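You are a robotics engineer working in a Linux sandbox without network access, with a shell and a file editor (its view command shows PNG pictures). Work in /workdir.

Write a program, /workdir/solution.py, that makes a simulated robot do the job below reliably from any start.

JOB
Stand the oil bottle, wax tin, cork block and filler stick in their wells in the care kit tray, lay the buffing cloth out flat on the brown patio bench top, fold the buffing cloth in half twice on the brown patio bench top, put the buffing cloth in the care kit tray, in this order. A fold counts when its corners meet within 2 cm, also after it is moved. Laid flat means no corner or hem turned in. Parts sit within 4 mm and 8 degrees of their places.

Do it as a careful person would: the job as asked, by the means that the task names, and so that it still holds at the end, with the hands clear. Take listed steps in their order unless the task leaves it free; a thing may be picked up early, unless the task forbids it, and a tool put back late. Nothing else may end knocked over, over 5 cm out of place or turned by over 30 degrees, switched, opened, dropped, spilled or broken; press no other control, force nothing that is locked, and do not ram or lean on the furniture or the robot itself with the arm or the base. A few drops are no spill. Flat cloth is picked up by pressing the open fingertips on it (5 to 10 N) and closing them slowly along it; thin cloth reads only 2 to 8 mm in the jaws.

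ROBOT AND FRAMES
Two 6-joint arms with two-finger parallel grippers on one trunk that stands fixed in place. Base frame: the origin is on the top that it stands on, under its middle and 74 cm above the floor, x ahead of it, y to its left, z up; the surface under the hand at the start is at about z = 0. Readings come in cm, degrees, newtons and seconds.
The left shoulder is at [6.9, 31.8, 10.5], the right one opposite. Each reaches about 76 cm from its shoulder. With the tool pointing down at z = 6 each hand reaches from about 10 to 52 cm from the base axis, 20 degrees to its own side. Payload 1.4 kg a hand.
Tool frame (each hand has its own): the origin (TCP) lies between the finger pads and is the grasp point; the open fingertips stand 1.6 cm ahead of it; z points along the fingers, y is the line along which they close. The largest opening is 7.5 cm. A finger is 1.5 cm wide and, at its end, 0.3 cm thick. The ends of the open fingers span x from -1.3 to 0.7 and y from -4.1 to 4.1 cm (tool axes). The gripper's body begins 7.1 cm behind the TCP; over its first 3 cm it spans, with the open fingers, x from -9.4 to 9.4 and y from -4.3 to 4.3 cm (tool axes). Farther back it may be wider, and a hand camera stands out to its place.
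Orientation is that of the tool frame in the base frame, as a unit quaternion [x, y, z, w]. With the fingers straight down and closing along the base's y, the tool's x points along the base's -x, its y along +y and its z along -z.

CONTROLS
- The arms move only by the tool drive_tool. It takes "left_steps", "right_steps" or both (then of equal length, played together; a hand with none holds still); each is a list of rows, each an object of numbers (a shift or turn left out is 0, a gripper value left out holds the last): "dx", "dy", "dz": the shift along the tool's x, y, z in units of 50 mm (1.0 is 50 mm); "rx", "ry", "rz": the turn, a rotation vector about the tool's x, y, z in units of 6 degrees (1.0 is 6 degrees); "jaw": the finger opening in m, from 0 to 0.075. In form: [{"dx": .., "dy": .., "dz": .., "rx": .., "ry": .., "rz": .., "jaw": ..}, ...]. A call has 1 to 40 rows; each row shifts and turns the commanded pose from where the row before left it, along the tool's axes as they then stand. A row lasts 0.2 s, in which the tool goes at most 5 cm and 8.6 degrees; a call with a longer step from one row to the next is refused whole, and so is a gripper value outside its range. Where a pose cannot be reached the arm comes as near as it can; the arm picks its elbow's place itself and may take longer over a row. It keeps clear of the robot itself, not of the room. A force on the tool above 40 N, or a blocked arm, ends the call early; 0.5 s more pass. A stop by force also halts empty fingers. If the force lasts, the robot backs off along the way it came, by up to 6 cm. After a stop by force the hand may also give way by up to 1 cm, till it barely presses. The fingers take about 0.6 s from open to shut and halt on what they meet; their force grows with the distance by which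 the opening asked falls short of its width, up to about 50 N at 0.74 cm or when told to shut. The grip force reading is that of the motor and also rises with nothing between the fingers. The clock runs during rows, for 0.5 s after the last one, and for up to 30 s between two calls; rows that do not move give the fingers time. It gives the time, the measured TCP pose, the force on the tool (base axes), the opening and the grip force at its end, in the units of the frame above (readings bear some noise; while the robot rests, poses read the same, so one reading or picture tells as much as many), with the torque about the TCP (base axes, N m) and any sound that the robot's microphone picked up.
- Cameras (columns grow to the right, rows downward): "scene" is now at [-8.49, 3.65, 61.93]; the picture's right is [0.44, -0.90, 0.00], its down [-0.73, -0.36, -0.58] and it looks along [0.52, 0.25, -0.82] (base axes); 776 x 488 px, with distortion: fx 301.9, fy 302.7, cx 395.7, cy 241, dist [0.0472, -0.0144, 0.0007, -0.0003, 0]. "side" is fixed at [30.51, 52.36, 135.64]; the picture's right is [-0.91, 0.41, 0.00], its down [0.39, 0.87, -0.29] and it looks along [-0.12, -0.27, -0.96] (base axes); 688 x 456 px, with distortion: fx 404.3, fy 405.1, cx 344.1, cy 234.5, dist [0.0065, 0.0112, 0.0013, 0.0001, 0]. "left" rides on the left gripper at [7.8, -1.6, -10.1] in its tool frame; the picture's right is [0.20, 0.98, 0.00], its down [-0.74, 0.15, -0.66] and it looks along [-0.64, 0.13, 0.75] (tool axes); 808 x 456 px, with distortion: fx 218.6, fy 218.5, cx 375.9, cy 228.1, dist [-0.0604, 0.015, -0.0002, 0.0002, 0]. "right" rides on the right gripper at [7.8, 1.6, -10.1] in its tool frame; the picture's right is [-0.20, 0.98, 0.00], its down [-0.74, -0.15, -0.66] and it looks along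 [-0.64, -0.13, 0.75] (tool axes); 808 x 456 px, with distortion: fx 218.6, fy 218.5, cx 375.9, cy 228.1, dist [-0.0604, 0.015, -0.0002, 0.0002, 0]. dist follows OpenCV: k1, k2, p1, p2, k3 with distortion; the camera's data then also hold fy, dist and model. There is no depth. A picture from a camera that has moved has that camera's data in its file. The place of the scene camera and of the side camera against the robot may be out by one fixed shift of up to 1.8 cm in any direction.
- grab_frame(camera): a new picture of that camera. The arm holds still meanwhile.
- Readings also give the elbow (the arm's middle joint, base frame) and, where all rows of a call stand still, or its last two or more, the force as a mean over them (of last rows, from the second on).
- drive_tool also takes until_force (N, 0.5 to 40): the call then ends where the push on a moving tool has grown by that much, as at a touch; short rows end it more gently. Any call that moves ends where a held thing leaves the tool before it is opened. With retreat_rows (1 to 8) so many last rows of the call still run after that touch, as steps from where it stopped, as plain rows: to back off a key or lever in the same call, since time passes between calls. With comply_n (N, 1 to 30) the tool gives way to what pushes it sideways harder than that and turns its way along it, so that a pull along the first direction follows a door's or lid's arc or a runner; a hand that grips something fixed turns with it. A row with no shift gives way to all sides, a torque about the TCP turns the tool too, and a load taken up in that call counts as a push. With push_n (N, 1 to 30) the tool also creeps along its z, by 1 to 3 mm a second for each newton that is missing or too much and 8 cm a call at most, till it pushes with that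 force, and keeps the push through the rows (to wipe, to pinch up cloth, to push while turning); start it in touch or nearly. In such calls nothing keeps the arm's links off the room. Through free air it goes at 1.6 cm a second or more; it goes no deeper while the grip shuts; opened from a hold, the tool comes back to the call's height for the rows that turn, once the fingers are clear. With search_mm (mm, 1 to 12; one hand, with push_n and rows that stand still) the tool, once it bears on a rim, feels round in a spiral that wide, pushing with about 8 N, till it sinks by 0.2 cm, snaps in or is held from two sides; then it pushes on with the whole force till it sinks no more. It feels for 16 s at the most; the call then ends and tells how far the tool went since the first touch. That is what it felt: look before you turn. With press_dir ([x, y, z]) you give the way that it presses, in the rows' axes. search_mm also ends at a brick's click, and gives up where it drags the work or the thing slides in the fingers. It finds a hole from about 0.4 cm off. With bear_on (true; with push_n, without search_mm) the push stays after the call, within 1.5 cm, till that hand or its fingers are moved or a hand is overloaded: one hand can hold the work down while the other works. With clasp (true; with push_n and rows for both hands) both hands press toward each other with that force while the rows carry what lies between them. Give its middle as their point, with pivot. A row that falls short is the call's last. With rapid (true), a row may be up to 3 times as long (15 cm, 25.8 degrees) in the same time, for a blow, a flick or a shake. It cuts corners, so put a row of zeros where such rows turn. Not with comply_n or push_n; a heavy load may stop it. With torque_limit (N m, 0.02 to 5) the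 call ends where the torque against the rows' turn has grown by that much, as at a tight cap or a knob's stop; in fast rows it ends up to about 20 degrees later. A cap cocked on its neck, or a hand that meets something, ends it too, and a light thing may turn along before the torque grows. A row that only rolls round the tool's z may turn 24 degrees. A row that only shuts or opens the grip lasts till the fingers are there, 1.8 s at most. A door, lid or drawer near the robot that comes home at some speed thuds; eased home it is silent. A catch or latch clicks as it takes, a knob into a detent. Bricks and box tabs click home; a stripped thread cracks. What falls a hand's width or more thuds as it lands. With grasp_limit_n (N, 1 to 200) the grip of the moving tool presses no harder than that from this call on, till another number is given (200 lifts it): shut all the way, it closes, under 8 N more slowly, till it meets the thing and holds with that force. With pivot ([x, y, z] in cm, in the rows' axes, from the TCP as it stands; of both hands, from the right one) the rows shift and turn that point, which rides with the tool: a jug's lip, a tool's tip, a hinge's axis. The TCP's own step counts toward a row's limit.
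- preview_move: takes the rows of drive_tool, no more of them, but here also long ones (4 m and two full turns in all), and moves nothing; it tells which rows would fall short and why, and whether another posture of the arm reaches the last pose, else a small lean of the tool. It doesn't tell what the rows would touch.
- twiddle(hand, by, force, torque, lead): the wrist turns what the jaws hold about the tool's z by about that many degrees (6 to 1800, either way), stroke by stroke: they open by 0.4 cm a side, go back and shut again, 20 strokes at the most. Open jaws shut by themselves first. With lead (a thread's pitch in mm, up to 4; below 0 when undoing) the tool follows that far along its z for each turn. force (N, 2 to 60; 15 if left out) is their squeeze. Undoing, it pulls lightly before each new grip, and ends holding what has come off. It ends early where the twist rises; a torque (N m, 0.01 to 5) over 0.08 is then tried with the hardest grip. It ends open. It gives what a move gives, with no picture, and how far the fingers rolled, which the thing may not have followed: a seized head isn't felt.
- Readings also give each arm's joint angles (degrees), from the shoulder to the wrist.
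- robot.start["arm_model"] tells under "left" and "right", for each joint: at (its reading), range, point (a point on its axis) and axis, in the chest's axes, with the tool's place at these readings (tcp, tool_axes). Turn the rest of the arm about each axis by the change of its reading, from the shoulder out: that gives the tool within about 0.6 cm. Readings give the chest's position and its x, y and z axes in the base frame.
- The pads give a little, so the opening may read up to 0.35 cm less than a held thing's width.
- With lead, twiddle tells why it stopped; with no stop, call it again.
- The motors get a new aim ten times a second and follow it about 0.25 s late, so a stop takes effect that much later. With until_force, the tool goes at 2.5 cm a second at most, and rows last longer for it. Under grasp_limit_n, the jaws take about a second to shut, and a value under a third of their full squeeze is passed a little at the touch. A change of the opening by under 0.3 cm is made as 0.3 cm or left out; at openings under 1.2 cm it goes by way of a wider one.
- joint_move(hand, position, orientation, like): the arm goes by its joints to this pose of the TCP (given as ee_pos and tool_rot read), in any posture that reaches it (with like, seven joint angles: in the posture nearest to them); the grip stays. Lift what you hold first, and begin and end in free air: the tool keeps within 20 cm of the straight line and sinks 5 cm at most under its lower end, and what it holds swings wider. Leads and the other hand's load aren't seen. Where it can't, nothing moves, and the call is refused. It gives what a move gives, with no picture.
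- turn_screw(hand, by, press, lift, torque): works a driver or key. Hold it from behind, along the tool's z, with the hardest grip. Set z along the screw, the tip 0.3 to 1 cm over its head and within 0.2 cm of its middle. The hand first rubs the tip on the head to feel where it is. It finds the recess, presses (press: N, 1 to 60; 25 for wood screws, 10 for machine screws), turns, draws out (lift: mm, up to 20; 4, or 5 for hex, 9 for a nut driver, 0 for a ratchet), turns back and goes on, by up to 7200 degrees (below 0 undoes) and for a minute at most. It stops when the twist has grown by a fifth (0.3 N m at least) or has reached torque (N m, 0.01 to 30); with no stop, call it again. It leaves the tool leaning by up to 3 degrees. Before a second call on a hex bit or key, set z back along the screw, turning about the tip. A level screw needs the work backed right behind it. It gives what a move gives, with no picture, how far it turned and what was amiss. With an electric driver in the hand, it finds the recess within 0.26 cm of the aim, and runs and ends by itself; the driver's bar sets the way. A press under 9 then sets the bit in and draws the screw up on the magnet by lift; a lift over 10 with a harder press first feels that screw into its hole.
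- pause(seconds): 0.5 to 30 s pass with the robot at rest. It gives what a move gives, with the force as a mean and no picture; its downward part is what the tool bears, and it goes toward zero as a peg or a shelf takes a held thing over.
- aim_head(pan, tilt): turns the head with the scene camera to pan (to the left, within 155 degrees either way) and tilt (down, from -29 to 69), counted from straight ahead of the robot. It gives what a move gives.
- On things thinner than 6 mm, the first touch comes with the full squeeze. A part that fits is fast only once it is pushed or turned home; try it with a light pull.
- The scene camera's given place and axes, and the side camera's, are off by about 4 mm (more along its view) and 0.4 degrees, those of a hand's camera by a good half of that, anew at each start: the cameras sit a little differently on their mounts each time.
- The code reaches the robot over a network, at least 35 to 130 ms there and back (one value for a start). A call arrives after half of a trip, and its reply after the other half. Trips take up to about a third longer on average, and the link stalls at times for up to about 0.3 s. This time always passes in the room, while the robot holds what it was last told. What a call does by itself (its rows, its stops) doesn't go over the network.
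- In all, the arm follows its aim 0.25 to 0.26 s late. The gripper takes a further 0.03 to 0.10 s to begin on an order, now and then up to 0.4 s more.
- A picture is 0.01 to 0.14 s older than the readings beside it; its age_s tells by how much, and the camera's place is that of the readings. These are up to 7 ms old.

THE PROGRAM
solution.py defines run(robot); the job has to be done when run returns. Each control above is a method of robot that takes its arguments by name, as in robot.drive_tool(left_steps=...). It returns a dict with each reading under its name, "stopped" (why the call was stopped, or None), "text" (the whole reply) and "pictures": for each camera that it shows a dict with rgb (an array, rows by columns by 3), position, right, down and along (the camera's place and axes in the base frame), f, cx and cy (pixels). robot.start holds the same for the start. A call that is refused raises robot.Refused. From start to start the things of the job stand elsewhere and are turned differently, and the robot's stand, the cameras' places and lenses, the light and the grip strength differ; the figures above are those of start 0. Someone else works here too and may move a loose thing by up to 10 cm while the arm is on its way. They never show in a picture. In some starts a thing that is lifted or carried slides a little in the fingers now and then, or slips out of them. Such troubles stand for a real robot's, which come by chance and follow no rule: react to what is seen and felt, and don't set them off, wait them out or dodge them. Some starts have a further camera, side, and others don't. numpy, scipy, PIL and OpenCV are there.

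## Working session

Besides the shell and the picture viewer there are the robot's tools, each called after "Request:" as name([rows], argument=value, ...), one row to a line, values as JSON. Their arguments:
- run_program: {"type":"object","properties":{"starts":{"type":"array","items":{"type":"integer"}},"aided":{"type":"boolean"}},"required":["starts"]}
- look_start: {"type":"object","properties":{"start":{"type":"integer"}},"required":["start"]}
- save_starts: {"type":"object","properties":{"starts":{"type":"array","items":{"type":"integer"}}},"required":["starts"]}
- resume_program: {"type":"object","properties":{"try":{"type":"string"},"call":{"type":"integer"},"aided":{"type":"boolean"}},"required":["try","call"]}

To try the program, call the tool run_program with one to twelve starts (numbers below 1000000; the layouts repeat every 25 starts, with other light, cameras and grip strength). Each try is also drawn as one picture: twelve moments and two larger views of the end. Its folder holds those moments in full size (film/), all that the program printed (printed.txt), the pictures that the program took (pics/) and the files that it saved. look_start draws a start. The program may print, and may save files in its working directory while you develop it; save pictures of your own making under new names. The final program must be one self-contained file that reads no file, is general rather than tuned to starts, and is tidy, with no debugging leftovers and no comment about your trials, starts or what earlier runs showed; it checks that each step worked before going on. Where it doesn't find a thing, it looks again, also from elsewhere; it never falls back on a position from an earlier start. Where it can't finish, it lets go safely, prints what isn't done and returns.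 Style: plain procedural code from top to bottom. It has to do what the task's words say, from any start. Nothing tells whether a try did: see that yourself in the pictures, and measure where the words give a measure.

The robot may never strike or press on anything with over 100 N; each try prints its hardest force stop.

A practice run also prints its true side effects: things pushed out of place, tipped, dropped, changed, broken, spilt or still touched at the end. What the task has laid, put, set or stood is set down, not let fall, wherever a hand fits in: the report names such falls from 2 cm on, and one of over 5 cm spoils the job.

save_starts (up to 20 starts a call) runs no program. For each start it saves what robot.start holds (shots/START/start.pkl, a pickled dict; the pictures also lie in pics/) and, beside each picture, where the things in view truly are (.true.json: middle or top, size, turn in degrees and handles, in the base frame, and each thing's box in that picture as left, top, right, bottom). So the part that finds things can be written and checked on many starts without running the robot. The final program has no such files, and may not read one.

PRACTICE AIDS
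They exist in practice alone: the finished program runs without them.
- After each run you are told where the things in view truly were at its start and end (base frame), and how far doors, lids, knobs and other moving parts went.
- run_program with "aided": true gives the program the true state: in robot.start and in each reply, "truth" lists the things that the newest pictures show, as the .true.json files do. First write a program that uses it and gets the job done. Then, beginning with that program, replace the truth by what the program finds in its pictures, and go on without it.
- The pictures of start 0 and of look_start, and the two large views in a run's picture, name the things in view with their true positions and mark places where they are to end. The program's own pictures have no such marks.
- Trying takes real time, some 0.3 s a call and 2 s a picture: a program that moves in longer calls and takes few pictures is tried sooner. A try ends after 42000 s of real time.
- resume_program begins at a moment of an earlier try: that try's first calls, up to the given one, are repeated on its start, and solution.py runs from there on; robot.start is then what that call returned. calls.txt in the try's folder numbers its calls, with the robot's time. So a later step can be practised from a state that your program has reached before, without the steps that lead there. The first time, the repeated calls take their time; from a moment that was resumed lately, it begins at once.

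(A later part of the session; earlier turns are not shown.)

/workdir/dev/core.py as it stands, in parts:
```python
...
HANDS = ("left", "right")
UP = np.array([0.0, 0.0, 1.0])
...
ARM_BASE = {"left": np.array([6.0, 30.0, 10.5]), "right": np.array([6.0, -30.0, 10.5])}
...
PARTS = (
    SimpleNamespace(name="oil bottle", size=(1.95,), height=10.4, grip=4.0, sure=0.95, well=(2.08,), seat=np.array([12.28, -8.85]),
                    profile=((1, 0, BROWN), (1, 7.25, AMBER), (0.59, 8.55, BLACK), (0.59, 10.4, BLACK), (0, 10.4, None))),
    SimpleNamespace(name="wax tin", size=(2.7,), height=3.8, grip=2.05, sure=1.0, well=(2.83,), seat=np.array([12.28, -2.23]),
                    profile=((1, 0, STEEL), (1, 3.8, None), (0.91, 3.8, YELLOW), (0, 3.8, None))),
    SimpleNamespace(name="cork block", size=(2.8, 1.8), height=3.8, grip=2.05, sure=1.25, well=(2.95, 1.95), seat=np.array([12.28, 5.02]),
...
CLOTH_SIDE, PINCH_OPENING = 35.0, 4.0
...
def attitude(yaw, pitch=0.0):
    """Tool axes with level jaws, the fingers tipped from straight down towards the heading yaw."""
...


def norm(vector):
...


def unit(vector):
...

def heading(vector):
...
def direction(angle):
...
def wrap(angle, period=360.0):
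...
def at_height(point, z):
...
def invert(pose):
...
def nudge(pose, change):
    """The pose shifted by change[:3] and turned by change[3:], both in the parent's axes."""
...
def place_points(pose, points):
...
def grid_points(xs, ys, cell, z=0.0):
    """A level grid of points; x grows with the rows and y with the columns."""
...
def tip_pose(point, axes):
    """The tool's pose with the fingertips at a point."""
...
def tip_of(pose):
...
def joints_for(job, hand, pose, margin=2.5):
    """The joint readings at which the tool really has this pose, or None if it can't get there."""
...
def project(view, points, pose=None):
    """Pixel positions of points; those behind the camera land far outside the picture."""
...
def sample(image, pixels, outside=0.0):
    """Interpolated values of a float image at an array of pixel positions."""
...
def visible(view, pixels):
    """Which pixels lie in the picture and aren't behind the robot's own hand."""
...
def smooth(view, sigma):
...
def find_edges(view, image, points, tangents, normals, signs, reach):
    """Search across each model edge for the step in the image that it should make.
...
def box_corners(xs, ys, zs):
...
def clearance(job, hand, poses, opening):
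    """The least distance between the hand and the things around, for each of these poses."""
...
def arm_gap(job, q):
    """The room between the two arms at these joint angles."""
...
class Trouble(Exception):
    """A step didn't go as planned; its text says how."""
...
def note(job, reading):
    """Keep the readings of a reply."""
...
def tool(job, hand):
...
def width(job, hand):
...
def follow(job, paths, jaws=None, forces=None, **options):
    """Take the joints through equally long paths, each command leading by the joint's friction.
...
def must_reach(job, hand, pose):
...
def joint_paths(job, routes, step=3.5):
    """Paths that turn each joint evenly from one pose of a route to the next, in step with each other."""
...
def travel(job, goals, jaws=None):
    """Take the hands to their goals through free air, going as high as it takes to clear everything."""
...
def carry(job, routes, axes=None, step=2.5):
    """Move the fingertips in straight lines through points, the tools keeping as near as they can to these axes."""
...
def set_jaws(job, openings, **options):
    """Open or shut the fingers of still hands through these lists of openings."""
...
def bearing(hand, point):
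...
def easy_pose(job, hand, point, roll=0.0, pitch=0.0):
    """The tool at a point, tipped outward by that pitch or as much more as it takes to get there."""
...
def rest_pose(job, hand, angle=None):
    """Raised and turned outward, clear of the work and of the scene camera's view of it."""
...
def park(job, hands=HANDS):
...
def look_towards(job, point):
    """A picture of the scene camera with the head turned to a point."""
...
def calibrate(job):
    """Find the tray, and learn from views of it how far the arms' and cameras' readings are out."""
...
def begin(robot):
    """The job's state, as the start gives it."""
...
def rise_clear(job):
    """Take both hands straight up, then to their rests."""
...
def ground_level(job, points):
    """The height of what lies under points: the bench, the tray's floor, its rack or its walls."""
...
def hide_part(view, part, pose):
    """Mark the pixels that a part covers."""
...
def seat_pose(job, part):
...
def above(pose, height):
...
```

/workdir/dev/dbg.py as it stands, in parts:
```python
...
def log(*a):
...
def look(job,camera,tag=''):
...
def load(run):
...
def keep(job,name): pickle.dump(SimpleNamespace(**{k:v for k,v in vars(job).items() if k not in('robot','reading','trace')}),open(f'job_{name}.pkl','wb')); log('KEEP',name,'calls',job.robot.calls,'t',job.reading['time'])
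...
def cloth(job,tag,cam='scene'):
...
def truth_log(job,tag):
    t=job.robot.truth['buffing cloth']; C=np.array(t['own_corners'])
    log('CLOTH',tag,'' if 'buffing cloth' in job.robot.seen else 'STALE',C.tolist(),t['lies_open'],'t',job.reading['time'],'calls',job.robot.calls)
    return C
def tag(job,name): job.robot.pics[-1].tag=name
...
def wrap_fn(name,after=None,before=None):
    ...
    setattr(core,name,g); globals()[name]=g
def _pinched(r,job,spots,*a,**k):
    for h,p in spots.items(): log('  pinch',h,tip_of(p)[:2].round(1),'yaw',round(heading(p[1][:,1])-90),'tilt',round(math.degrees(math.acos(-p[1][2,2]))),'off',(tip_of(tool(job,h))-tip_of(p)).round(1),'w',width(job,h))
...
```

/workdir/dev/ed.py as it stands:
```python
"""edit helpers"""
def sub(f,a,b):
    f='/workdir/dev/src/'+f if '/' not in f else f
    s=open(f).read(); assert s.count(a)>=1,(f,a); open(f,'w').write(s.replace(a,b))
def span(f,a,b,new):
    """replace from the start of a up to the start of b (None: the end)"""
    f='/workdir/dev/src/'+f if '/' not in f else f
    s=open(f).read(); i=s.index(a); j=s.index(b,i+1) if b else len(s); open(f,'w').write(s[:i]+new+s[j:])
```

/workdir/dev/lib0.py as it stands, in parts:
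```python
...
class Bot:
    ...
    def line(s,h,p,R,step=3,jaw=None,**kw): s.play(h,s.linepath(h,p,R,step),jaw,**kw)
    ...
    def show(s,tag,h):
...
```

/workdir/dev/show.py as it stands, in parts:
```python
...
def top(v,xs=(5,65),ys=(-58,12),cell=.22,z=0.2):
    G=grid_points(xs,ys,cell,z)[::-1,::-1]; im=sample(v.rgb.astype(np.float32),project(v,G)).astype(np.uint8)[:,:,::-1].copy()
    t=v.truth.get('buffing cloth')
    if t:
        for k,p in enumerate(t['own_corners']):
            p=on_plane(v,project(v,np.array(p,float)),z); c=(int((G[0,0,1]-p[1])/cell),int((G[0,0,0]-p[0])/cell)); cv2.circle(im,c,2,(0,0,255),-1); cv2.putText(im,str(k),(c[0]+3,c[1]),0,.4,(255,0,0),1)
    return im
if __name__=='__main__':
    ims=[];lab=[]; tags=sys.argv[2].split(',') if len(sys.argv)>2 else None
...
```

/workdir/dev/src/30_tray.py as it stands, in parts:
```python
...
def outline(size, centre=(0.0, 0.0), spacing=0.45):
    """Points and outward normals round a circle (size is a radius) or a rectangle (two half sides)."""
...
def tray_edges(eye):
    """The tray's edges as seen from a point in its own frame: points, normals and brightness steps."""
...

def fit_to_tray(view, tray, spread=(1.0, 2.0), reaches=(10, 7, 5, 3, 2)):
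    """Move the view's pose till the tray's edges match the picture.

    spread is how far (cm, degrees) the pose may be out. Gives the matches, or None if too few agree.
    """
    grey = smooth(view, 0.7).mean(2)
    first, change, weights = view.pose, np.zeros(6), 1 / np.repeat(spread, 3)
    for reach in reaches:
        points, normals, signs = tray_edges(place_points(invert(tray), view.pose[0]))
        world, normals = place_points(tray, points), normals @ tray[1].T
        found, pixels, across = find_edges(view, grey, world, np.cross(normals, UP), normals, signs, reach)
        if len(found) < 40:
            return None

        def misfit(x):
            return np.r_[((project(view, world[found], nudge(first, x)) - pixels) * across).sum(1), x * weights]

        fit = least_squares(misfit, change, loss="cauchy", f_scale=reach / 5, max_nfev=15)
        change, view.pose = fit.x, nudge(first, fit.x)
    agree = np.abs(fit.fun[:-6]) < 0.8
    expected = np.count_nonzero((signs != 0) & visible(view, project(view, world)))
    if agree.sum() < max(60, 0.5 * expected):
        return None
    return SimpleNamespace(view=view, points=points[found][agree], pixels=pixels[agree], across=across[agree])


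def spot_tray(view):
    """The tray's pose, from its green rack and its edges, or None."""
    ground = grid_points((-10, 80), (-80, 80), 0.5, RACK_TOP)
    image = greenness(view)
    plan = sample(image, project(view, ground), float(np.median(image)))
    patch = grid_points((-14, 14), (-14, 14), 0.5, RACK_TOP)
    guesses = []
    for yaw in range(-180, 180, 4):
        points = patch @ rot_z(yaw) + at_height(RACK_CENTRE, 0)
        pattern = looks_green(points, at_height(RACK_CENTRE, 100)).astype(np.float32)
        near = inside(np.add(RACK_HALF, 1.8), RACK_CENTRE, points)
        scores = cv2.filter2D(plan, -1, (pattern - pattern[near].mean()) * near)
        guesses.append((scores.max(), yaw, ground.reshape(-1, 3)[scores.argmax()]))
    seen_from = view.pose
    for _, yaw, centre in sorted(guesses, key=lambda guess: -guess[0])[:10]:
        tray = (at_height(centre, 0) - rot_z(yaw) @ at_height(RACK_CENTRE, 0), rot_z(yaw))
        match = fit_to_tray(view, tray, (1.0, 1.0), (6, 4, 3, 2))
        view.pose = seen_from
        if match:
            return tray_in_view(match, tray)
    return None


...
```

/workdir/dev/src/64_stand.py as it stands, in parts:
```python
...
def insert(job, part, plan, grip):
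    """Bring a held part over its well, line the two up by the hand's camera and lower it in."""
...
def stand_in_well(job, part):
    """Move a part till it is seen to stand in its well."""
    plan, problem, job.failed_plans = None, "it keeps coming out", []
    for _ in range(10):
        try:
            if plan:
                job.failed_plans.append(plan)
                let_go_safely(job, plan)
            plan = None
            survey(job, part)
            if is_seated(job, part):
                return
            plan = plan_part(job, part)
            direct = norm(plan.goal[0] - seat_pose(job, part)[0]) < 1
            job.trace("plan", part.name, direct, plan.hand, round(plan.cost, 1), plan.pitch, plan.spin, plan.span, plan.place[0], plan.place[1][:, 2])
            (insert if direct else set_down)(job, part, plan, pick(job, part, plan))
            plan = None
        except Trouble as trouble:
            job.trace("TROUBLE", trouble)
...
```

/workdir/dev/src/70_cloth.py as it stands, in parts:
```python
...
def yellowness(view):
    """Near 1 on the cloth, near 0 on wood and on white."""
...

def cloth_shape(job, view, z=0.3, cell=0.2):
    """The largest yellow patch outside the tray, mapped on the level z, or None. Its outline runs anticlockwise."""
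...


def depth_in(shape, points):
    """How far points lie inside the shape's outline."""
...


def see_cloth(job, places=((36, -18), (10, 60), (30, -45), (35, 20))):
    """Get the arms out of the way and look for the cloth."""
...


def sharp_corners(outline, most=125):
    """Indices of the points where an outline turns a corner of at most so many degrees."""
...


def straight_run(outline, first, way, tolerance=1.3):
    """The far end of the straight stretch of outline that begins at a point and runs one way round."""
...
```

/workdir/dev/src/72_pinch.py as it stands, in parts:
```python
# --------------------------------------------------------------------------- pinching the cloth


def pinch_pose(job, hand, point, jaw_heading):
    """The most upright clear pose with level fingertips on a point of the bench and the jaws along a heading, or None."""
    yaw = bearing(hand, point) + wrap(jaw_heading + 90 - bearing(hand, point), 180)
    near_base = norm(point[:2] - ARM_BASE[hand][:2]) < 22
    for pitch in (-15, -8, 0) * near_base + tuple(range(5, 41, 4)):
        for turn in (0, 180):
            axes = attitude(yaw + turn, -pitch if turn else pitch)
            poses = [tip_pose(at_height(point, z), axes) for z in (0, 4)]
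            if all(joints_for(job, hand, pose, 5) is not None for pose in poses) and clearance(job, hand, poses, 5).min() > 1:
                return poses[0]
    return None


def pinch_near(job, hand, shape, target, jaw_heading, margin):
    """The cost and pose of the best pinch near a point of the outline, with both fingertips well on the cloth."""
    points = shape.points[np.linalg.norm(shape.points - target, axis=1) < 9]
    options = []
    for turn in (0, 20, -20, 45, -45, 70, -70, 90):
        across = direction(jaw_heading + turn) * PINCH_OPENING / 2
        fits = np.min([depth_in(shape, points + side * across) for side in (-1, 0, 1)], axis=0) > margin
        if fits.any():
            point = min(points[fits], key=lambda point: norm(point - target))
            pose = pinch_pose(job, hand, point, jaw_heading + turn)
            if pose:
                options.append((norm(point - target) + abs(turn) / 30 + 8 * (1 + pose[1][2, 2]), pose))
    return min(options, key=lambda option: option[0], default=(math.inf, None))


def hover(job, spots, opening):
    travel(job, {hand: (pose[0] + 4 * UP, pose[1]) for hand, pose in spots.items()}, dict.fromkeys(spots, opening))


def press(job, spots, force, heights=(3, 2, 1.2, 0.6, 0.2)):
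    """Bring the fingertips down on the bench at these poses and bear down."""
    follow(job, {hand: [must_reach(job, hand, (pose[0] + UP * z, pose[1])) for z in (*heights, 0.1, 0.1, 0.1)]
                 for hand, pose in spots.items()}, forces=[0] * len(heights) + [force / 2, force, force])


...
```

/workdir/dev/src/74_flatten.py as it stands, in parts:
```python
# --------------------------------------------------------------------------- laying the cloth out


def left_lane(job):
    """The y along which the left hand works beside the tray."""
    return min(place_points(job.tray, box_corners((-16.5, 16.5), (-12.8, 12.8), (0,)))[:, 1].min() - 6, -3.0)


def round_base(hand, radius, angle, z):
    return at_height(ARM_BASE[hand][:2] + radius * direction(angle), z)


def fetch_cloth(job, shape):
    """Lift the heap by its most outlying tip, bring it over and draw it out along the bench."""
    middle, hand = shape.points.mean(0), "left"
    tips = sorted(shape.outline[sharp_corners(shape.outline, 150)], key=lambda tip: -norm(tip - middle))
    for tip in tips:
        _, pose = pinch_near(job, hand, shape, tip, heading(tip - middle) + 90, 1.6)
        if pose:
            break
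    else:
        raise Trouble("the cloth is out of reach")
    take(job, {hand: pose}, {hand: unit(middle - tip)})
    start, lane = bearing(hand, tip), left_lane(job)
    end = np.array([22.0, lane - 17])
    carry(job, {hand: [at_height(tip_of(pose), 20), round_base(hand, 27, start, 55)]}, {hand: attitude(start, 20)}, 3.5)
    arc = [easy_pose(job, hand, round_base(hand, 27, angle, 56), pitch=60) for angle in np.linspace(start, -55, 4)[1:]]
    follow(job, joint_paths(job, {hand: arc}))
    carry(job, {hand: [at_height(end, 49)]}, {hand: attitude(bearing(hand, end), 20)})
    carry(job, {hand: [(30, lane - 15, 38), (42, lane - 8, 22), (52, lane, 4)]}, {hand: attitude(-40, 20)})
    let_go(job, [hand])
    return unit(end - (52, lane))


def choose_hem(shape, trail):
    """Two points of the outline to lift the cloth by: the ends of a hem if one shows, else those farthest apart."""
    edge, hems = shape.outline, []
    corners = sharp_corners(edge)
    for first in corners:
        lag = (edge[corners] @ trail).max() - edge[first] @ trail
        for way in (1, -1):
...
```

```bash
cd /workdir/dev; python3 - <<'E'
from ed import *
span('30_tray.py','def fit_to_tray(','def spot_tray(','''def fit_view(view, image, edges, spread, reaches):
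    """Move the view's pose till level edges match the image; gives the matches and their share, or None.

    edges gives their points, normals and signs for the camera's place; spread is how far (cm, degrees) it may be out.
    """
    first, change, weights = view.pose, np.zeros(6), 1 / np.repeat(spread, 3)
    for reach in reaches:
        points, normals, signs = edges(view.pose[0])
        found, pixels, across = find_edges(view, image, points, np.cross(normals, UP), normals, signs, reach)
        if len(found) < 30:
            return None

        def misfit(x):
            return np.r_[((project(view, points[found], nudge(first, x)) - pixels) * across).sum(1), x * weights]

        fit = least_squares(misfit, change, loss="cauchy", f_scale=reach / 5, max_nfev=15)
        change, view.pose = fit.x, nudge(first, fit.x)
    agree = np.abs(fit.fun[:-6]) < 0.4 * reaches[-1]
    return SimpleNamespace(view=view, points=points[found][agree], pixels=pixels[agree], across=across[agree],
                           share=agree.sum() / np.count_nonzero((signs != 0) & visible(view, project(view, points))))


def fit_to_tray(view, tray, spread=(1.0, 2.0), reaches=(10, 7, 5, 3, 2)):
    """Move the view's pose till the tray matches the picture; gives the matches, or None if too few agree."""
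    def edges(eye):
        points, normals, signs = tray_edges(place_points(invert(tray), eye))
        return place_points(tray, points), normals @ tray[1].T, signs

    match = fit_view(view, smooth(view, 0.7).mean(2), edges, spread, reaches)
    if not match or len(match.points) < 60 or match.share < 0.5:
        return None
    match.points = place_points(invert(tray), match.points)
    return match


''')
span('70_cloth.py','def cloth_shape(','def depth_in(','''def cloth_shape(job, view, z=0.2, cell=0.2):
    """The largest yellow patch, the tin aside, mapped on the level z, or None. Its outline runs anticlockwise."""
    tin = PARTS[1]
    hide_part(view, tin, seat_pose(job, tin))
    ground = grid_points((-25, 75), (-75, 100), cell, z)
    mask = sample(yellowness(view) * ~view.hidden, project(view, ground)) > 0.5
    mask = cv2.morphologyEx(mask.astype(np.uint8), cv2.MORPH_OPEN, np.ones((3, 3)))
    mask = cv2.morphologyEx(mask, cv2.MORPH_CLOSE, np.ones((5, 5)))
    contour = max(cv2.findContours(mask, cv2.RETR_EXTERNAL, cv2.CHAIN_APPROX_NONE)[0], key=cv2.contourArea, default=None)
    if contour is None or cv2.contourArea(contour) * cell ** 2 < 40:
        return None
    mask = cv2.drawContours(np.zeros_like(mask), [contour], 0, 1, -1)
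    points = ground[mask > 0][:, :2]
    return SimpleNamespace(outline=ground[contour[:, 0, 1], contour[:, 0, 0], :2], points=points, middle=points.mean(0),
                           cover=len(points) * (cell / CLOTH_SIDE) ** 2, cell=cell, origin=ground[0, 0, :2], level=z,
                           depth=cv2.distanceTransform(mask, cv2.DIST_L2, 5) * cell)


''')
span('70_cloth.py','def see_cloth(','def sharp_corners(','''def see_cloth(job):
    """Get the arms out of the way and look for the cloth: on the bench first, then to the sides."""
    park(job)
    shape = cloth_shape(job, look_towards(job, (36, -18)))
    if shape and shape.middle[1] < 25:
        return shape
    travel(job, {"left": rest_pose(job, "left", 0)})
    for place in ((10, 60), (30, 40), (30, -45)):
        shape = cloth_shape(job, look_towards(job, place))
        if shape:
            return shape
    raise Trouble("the cloth isn't in sight")


def aiming_error(job, hand, shape):
    """How far the fingertips truly are from where they are reckoned, by the cloth's outline in the hand's picture."""
    view = look(job, hand)
    points = np.mean([np.roll(shape.outline, shift, 0) for shift in range(-3, 4)], axis=0)[::3]
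    along = np.roll(points, -1, 0) - np.roll(points, 1, 0)
    along /= np.linalg.norm(along, axis=1)[:, None] + 1e-9
    edges = (np.c_[points, np.full(len(points), shape.level)], np.c_[along[:, 1], -along[:, 0], np.zeros(len(points))],
             -np.ones(len(points)))
    tip = place_points(invert(view.pose), tip_of(tool(job, hand)))
    match = fit_view(view, 100 * yellowness(view), lambda eye: edges, (0.3, 0.4), (16, 10, 6, 4))
    error = place_points(view.pose, tip) - tip_of(tool(job, hand))
    job.trace("aim", hand, error, match and (len(match.points), round(match.share, 2)))
    return at_height(error, 0) if match and match.share > 0.6 and norm(error) < 1.6 else np.zeros(3)


''')
open('src/72_pinch.py','w').write('''# --------------------------------------------------------------------------- pinching the cloth


def pinch_pose(job, hand, point, yaw):
    """The most upright clear pose with level fingertips on a point and the tool turned to a heading, or None."""
    level = float(ground_level(job, at_height(point, 0)))
    for pitch in sorted(range(-36, 41, 4), key=lambda pitch: abs(pitch - 1)):
        poses = [tip_pose(at_height(point, level + z), attitude(yaw, pitch)) for z in (0, 4)]
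        if all(joints_for(job, hand, pose, 6) is not None for pose in poses) and clearance(job, hand, poses, 5).min() > 1:
            return poses[0]
    return None


def pinch_near(job, hand, shape, target, yaw, margin, skews=(0, -20, 20, -45, 45, -70, -90)):
    """The cost and pose of the best pinch near a point of the outline, with both fingertips well on the cloth."""
    points = shape.points[np.linalg.norm(shape.points - target, axis=1) < 9]
    options = []
    for skew in skews:
        across = direction(yaw + skew + 90) * PINCH_OPENING / 2
        fits = np.min([depth_in(shape, points + side * across) for side in (-1, 0, 1)], axis=0) > margin
        if fits.any():
            point = points[np.argmin(np.linalg.norm(points - target, axis=1) + 100 * ~fits)]
            pose = pinch_pose(job, hand, point, yaw + skew)
            if pose:
                options.append((norm(point - target) + abs(skew) / 30 + 8 * (1 + pose[1][2, 2]), pose))
    return min(options, key=lambda option: option[0], default=(math.inf, None))


def press(job, spots, force, heights=(3, 2, 1.2, 0.6, 0.2)):
    """Bring the fingertips down at these poses and bear down."""
    follow(job, {hand: [must_reach(job, hand, above(pose, z)) for z in (*heights, 0.1, 0.1, 0.1)]
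                 for hand, pose in spots.items()}, forces=[0] * len(heights) + [force / 2, force, force])


def pinch(job, spots, force=7.0):
    """Press the open fingertips on the cloth at these poses and close them along it."""
    press(job, spots, force)
    for _ in range(4):
        try:
            return set_jaws(job, {hand: [*np.linspace(width(job, hand), 1.3, 5)[1:], 0]
                                  if width(job, hand) > 1.7 else [0] * 5 for hand in spots}, grasp_limit_n=200)
        except Trouble:
            press(job, spots, force, ())


def holds_cloth(job, hand):
    return 0.1 < width(job, hand) < 3


def let_go(job, hands, opening=PINCH_OPENING, rise=6.0):
    """Open the fingers and lift them off the cloth."""
    set_jaws(job, {hand: [opening] for hand in hands})
    carry(job, {hand: [tip_of(tool(job, hand)) + rise * UP] for hand in hands}, step=2)


def smooth_out(job, hands):
    """Let go by opening the fingers along the bench, which undoes the pinch."""
    spots = {hand: above(tool(job, hand), -tip_of(tool(job, hand))[2]) for hand in hands}
    press(job, spots, 3.0, (1.2, 0.6, 0.2))
    set_jaws(job, {hand: np.linspace(1.3, PINCH_OPENING + 0.5, 5) for hand in hands})
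    carry(job, {hand: [tip_of(tool(job, hand)) + 6 * UP] for hand in hands}, step=2)


def take(job, shape, spots):
    """Pinch the cloth at these poses; a hand that comes up empty tries again a little further in."""
    travel(job, {hand: above(pose, 4) for hand, pose in spots.items()}, dict.fromkeys(spots, PINCH_OPENING))
    note(job, job.robot.pause(seconds=0.5))
    spots = {hand: (pose[0] - aiming_error(job, hand, shape), pose[1]) for hand, pose in spots.items()}
    for attempt in range(1, 4):
        pinch(job, spots)
        spots = {hand: (pose[0] + at_height(0.6 * unit(shape.middle - tip_of(pose)[:2]), 0), pose[1])
                 for hand, pose in spots.items() if not holds_cloth(job, hand)}
        if not spots:
            return
        carry(job, {hand: [tip_of(pose) + 4 * UP] for hand, pose in spots.items()})
        set_jaws(job, {hand: [PINCH_OPENING + 0.5 * attempt] for hand in spots})
    raise Trouble("the fingers don't get hold of the cloth")


def put_cloth_down(job):
    """After a mishap, lower what the hands still hold onto the free part of the bench, and get them clear."""
    for hand in HANDS:
        tip = tip_of(tool(job, hand))
        if holds_cloth(job, hand) and tip[2] > 6:
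            end = (36, left_lane(job) - 8) if hand == "left" else (36, -32)
            carry(job, {hand: [at_height(end, tip[2]), at_height(end, 4)]}, {hand: attitude(bearing(hand, np.array(end)), 20)})
        if tip_of(tool(job, hand))[2] < 8 or width(job, hand) < 3:
            let_go(job, [hand])
''')
open('src/74_flatten.py','w').write('''# --------------------------------------------------------------------------- laying the cloth out


def left_lane(job):
    """The y along which the left hand works beside the tray."""
    return min(place_points(job.tray, box_corners((-16.5, 16.5), (-12.8, 12.8), (0,)))[:, 1].min() - 6, -3.0)


def round_base(hand, radius, angle, z):
    return at_height(ARM_BASE[hand][:2] + radius * direction(angle), z)


def draw_out(job, shape):
    """Lift the cloth by an outlying tip and draw it out along the bench; gives the way that its tail points."""
    options = []
    for tip, hand in itertools.product(shape.outline[sharp_corners(shape.outline, 150)], HANDS):
        yaw = bearing(hand, tip) + wrap(heading(tip - shape.middle) - bearing(hand, tip), 180)
        cost, pose = pinch_near(job, hand, shape, tip, yaw, 1.6, (0, 25, -25, 50, -50, 75, -75))
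        options.append((cost - norm(tip - shape.middle) + 4 * (hand == "left"), hand, pose))
    _, hand, pose = min(options, key=lambda option: option[0], default=(0, None, None))
    if not pose:
        raise Trouble("the cloth is out of reach")
    take(job, shape, {hand: pose})
    start, lane = bearing(hand, pose[0]), left_lane(job)
    tail, head = np.array([(20, lane - 18), (48, lane - 1)] if hand == "left" else [(34, -50), (36, lane - 2)])
    carry(job, {hand: [at_height(tip_of(pose), 20), round_base(hand, 29, start, 55)]}, {hand: attitude(start, 20)}, 3.5)
    arc = [easy_pose(job, hand, round_base(hand, 28, angle, 56), pitch=60) for angle in np.linspace(start, bearing(hand, tail), 4)[1:]]
    follow(job, joint_paths(job, {hand: arc}))
    carry(job, {hand: [at_height(tail, 49)]}, {hand: attitude(bearing(hand, tail), 20)})
    carry(job, {hand: [at_height(tail + share * (head - tail), z) for share, z in ((0.3, 38), (0.7, 21), (1, 3))]},
          {hand: attitude(bearing(hand, head), 20)})
    let_go(job, [hand])
    return unit(tail - head)


def lifting_edges(shape, trail):
    """Pairs of points of the outline to lift the cloth by, the best first: hems, then the points farthest apart."""
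    edge, hems = shape.outline, []
    corners = sharp_corners(edge)
    for first in corners:
        lag = (edge[corners] @ trail).max() - edge[first] @ trail
        for way in (1, -1):
            end = straight_run(edge, first, way)
            length = norm(end - edge[first])
            if shape.cover > 0.33 and 17 < length < CLOTH_SIDE + 3.5:
                hems.append((length - 1.5 * lag + 0.25 * (end - edge[first]) @ trail, edge[first], end))
    spans = np.linalg.norm(edge[:, None] - edge, axis=-1)
    ends = edge[list(np.unravel_index(spans.argmax(), spans.shape))]
    return [(hem[1:], True) for hem in sorted(hems, key=lambda hem: -hem[0]) if hem[0] > 8] + [(tuple(ends), False)]


def plan_lay(job, shape, ends, is_hem):
    """How both hands take the cloth at two points of its outline and which way they lay it, or None."""
    plans = []
    for left, right in (ends, ends[::-1]):
        yaw = wrap(heading(left - right) - 90)
        best = {hand: pinch_near(job, hand, shape, end, yaw, 1.5) for hand, end in zip(HANDS, (left, right))}
        spots = {hand: pose for hand, (_, pose) in best.items()}
        if all(spots.values()) and abs(yaw) < 115 and arm_gap(job, {hand: must_reach(job, hand, spots[hand]) for hand in HANDS}) > 2:
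            outward = not is_hem or (shape.middle - right) @ direction(yaw) < 0
            plans.append(SimpleNamespace(cost=best["left"][0] + best["right"][0] + abs(yaw) / 20, spots=spots, yaw=yaw, outward=outward))
    return min(plans, key=lambda plan: plan.cost, default=None)


def hands_apart(job):
    return norm(tip_of(tool(job, "left")) - tip_of(tool(job, "right")))


def stretch(job):
    """Draw the right hand away till the taut cloth holds it back; gives the distance between the hands."""
    tip, apart = tip_of(tool(job, "right")), hands_apart(job)
    for extra in np.arange(1.5, 1.4 * CLOTH_SIDE - apart, 1.5):
        carry(job, {"right": [tip - (0, extra, 0)]})
        if apart + extra - hands_apart(job) > 1.3:
            break
    return hands_apart(job)


def lay_out(job, shape, plan):
    """Lift the cloth with both hands, stretch it and draw it down on the bench; gives the way that its tail points."""
    take(job, shape, plan.spots)
    tips = {hand: tip_of(tool(job, hand))[:2] for hand in HANDS}
    axes = {hand: attitude(heading(pose[1][:, 1]) - 90 - plan.yaw) for hand, pose in plan.spots.items()}
    way = ((25, 35), (26, 31), (33, 25), (43, 15), (50, 7), (53, 2)) if plan.outward else (
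        (54, 35), (52, 32), (43, 26), (32, 16), (23, 7), (19, 2))
    lanes = {"left": left_lane(job), "right": left_lane(job) - hands_apart(job) + 1}
    carry(job, {hand: [at_height(tips[hand], 8), at_height((tips[hand] + (38, lanes[hand])) / 2, 22),
                       (38, lanes[hand], 33), (way[0][0], lanes[hand], way[0][1])] for hand in HANDS}, axes)
    lanes["right"] = lanes["left"] - stretch(job) + 0.3
    job.trace("apart", round(hands_apart(job), 1))
    carry(job, {hand: [(x, lanes[hand], z) for x, z in way[1:]] for hand in HANDS}, axes, 2)
    smooth_out(job, HANDS)
    return np.array([-1.0 if plan.outward else 1.0, 0.0])


def flatten_step(job, shape, trail):
    for ends, is_hem in lifting_edges(shape, trail):
        plan = plan_lay(job, shape, ends, is_hem)
        if plan:
            job.trace("lay", np.array(ends).round().tolist(), is_hem, round(plan.yaw), plan.outward)
            job.chosen = plan
            return lay_out(job, shape, plan)
    return draw_out(job, shape)
''')
sub('64_stand.py','for _ in range(10):','for _ in range(12):')
sub('/workdir/dev/dbg.py',"def _pinched(r","""def _take(job,shape,spots):
    [v for v in job.robot.pics if v.cam=='scene'][-1].spots=spots
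wrap_fn('take',before=_take)
def _pinched(r""")
sub('/workdir/dev/show.py',"    return im\n","""    for h,p in getattr(v,'spots',{}).items():
        a,b=[tip_of(p)+s*2*p[1][:,1] for s in (1,-1)]; cv2.line(im,*[(int((G[0,0,1]-q[1])/cell),int((G[0,0,0]-q[0])/cell)) for q in (a,b)],(0,160,0) if h=='left' else (255,0,255),2)
    return im
""")
E
python3 build.py; cat > ../solution.py <<'E'
import sys; sys.path.insert(0,'/workdir/dev')
from dbg import *
@guarded
def run(robot,box):
    job=begin(robot); box.append(job); job.trace=log
    rise_clear(job); calibrate(job); keep(job,'cal')
    for k,part in enumerate(PARTS):
        stand_in_well(job,part); log('DONE',part.name,job.reading['time'],robot.calls)
    keep(job,'parts'); trail=np.zeros(2)
    for k in range(9):
        try:
            shape=see_cloth(job); t=robot.truth['buffing cloth']['lies_open']; tag(job,f's{k} {t} {shape.cover:.2f}'); truth_log(job,k)
            if t>.93: keep(job,'flat'); break
            if k<8: trail=flatten_step(job,shape,trail)
        except Trouble as e:
            log('TROUBLE',e); put_cloth_down(job); trail=np.zeros(2)
E
python3 - <<'E'
from dbg import *
job,V=load('031_start18'); job.trace=print; v=V[-1]; print(v.truth['buffing cloth'])
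job.load=dict.fromkeys(HANDS,np.zeros((0,3)))
v.hidden[:]=False; v.pose=v.given; print(fit_to_tray(v,job.tray).share, cloth_shape(job,v).middle)
job,V=load('027_start19'); job.load=dict.fromkeys(HANDS,np.zeros((0,3))); job.places={}
for v in V:
    if v.tag.startswith('lay'):
        s=cloth_shape(job,v); t=time.time()
        for e,h in lifting_edges(s,np.array([-1,0])):
            p=plan_lay(job,s,e,h); print(v.tag,s.cover,e,h,p and (p.cost,p.yaw,p.outward),time.time()-t)
E
```

```text
{'name': 'buffing cloth', 'centre': [11.4, 66.7, 2.1], 'corners': [[24.1, 68.9, 0.2], [21.0, 75.1, 0.9], [-1.3, 66.9, 0.5], [7.0, 56.0, 0.1]], 'top_z': 6.8, 'own_corners': [[24.1, 68.9, 0.2], [11.5, 72.3, 0.1], [2.1, 74.6, 0.1], [5.4, 58.4, 0.1]], 'lies_open': 0.21}Traceback (most recent call last):
  File "<stdin>", line 4, in <module>
AttributeError: 'NoneType' object has no attribute 'middle'
```

```bash
cd /workdir; cat solution.py; wc -l dev/src/*.py; cat dev/dbg.py
```

```text
import sys; sys.path.insert(0,'/workdir/dev')
from dbg import *
@guarded
def run(robot,box):
    job=begin(robot); box.append(job); job.trace=log
    rise_clear(job); calibrate(job); keep(job,'cal')
    for k,part in enumerate(PARTS):
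        stand_in_well(job,part); log('DONE',part.name,job.reading['time'],robot.calls)
    keep(job,'parts'); trail=np.zeros(2)
    for k in range(9):
        try:
            shape=see_cloth(job); t=robot.truth['buffing cloth']['lies_open']; tag(job,f's{k} {t} {shape.cover:.2f}'); truth_log(job,k)
            if t>.93: keep(job,'flat'); break
            if k<8: trail=flatten_step(job,shape,trail)
        except Trouble as e:
            log('TROUBLE',e); put_cloth_down(job); trail=np.zeros(2)
   65 dev/src/00_head.py
  242 dev/src/10_geometry.py
   75 dev/src/20_hand.py
  157 dev/src/30_tray.py
  237 dev/src/40_motion.py
  114 dev/src/50_looking.py
  172 dev/src/60_part_sight.py
   90 dev/src/62_parts.py
  220 dev/src/64_stand.py
   77 dev/src/70_cloth.py
   88 dev/src/72_pinch.py
  103 dev/src/74_flatten.py
 1640 total
"""dev helpers: truth, logging"""
import os,pickle,time,core
from core import *
np.set_printoptions(precision=2,suppress=True,linewidth=200)
def start_no(): return int(os.getcwd().split('start')[-1])
LOGF=None
def log(*a):
    global LOGF
    if LOGF is None: LOGF=open('log.txt','w')
    print(*a,file=LOGF,flush=True)
class Spy:
    """wraps robot: remembers truth, keeps pictures"""
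    def __init__(s,robot): s.r=robot; s.start=robot.start; s.Refused=robot.Refused; s.truth={t['name']:t for t in robot.start.get('truth') or []}; s.n=0; s.pics=[]; s.calls=0; s.t0=time.time(); s.cmd={h:read_pose(robot.start,h) for h in HANDS}; s.moves=[]
    def __getattr__(s,name):
        f=getattr(s.r,name)
        def g(**kw):
            r=f(**kw); s.calls+=1
            if name=='drive_tool':
                for h in HANDS:
                    if h+'_steps' not in kw: continue
                    Q=[]
                    for w in kw[h+'_steps']:
                        s.cmd[h]=compose(s.cmd[h],(5*np.array([w.get(k,0) for k in('dx','dy','dz')]),rot(6*np.array([w.get(k,0) for k in('rx','ry','rz')])))); Q.append(inverse(h,s.cmd[h]))
                    if r['stopped']: s.cmd[h]=read_pose(r,h)
                    s.moves.append((h,Q,inverse(h,read_pose(r,h)),r['stopped'],s.calls))
            if name=='grab_frame':
                s.n+=1; s.truth.update({t['name']:t for t in r.get('truth') or []}); s.seen=[t['name'] for t in r.get('truth') or []]
            elif r.get('stopped'): log('STOPPED',name,r['stopped'])
            return r
        return g
_look=core.look
def look(job,camera,tag=''):
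    v=_look(job,camera); v.cam=camera; v.tag=tag; v.truth=dict(job.robot.truth); v.reading={k:x for k,x in job.reading.items() if k not in('pictures','text','truth','arm_model')}; v.arms={h:job.q[h].copy() for h in HANDS}
    job.robot.pics.append(v); return v
core.look=look
def dump(job):
    job.moves=job.robot.moves; job.trace=None
    for v in job.robot.pics:
        v.png=cv2.imencode('.png',v.rgb)[1]; v.rgb=None; v.hidden=np.packbits(v.hidden)
    pickle.dump((SimpleNamespace(**{k:v for k,v in vars(job).items() if k!='robot'}),job.robot.pics),open('views.pkl','wb'))
def load(run):
    job,V=pickle.load(open(f'/workdir/runs/{run}/views.pkl','rb'))
    for v in V:
        v.rgb=cv2.imdecode(v.png,1); v.hidden=np.unpackbits(v.hidden)[:v.rgb[:,:,0].size].reshape(v.rgb.shape[:2])>0
    return job,V
def keep(job,name): pickle.dump(SimpleNamespace(**{k:v for k,v in vars(job).items() if k not in('robot','reading','trace')}),open(f'job_{name}.pkl','wb')); log('KEEP',name,'calls',job.robot.calls,'t',job.reading['time'])
def restore(robot,run,name):
    job=pickle.load(open(f'/workdir/runs/{run}/job_{name}.pkl','rb')); job.robot=robot; job.trace=log; note(job,robot.start); job.load=getattr(job,'load',dict.fromkeys(HANDS,np.zeros((0,3)))); return job
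def miss(job,hand,pose):
    p,R=tool(job,hand); return p-pose[0],rotvec(R@pose[1].T)
def cloth(job,tag,cam='scene'):
    look(job,cam,tag); return truth_log(job,tag)
def truth_log(job,tag):
    t=job.robot.truth['buffing cloth']; C=np.array(t['own_corners'])
    log('CLOTH',tag,'' if 'buffing cloth' in job.robot.seen else 'STALE',C.tolist(),t['lies_open'],'t',job.reading['time'],'calls',job.robot.calls)
    return C
def tag(job,name): job.robot.pics[-1].tag=name
def spread(C): return round(max(norm(a[:2]-b[:2]) for a in C for b in C),1)
def wrap_fn(name,after=None,before=None):
    f=getattr(core,name)
    def g(*a,**k):
        if before: before(*a,**k)
        r=f(*a,**k)
        if after: after(r,*a,**k)
        return r
    setattr(core,name,g); globals()[name]=g
def _take(job,shape,spots):
    [v for v in job.robot.pics if v.cam=='scene'][-1].spots=spots
wrap_fn('take',before=_take)
def _pinched(r,job,spots,*a,**k):
    for h,p in spots.items(): log('  pinch',h,tip_of(p)[:2].round(1),'yaw',round(heading(p[1][:,1])-90),'tilt',round(math.degrees(math.acos(-p[1][2,2]))),'off',(tip_of(tool(job,h))-tip_of(p)).round(1),'w',width(job,h))
wrap_fn('pinch',_pinched)
def true_parts(job,seated=True):
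    for part in PARTS:
        job.places[part.name]=compose(job.tray,(at_height(part.seat,.6),np.eye(3)))

def parts_from_truth(job):
    for part in PARTS:
        for n,t in job.robot.truth.items():
            if n.endswith(part.name): job.places[part.name]=(at_height(t['centre'],t['foot_top_z'][0]),rot_z(t['yaw']+90))
def guarded(f):
    def run(robot):
        import traceback
        box=[]
        try: f(Spy(robot),box)
        except Exception as e: log('FAILED',traceback.format_exc()[-900:])
        finally:
            if box: dump(box[0])
    return run
```

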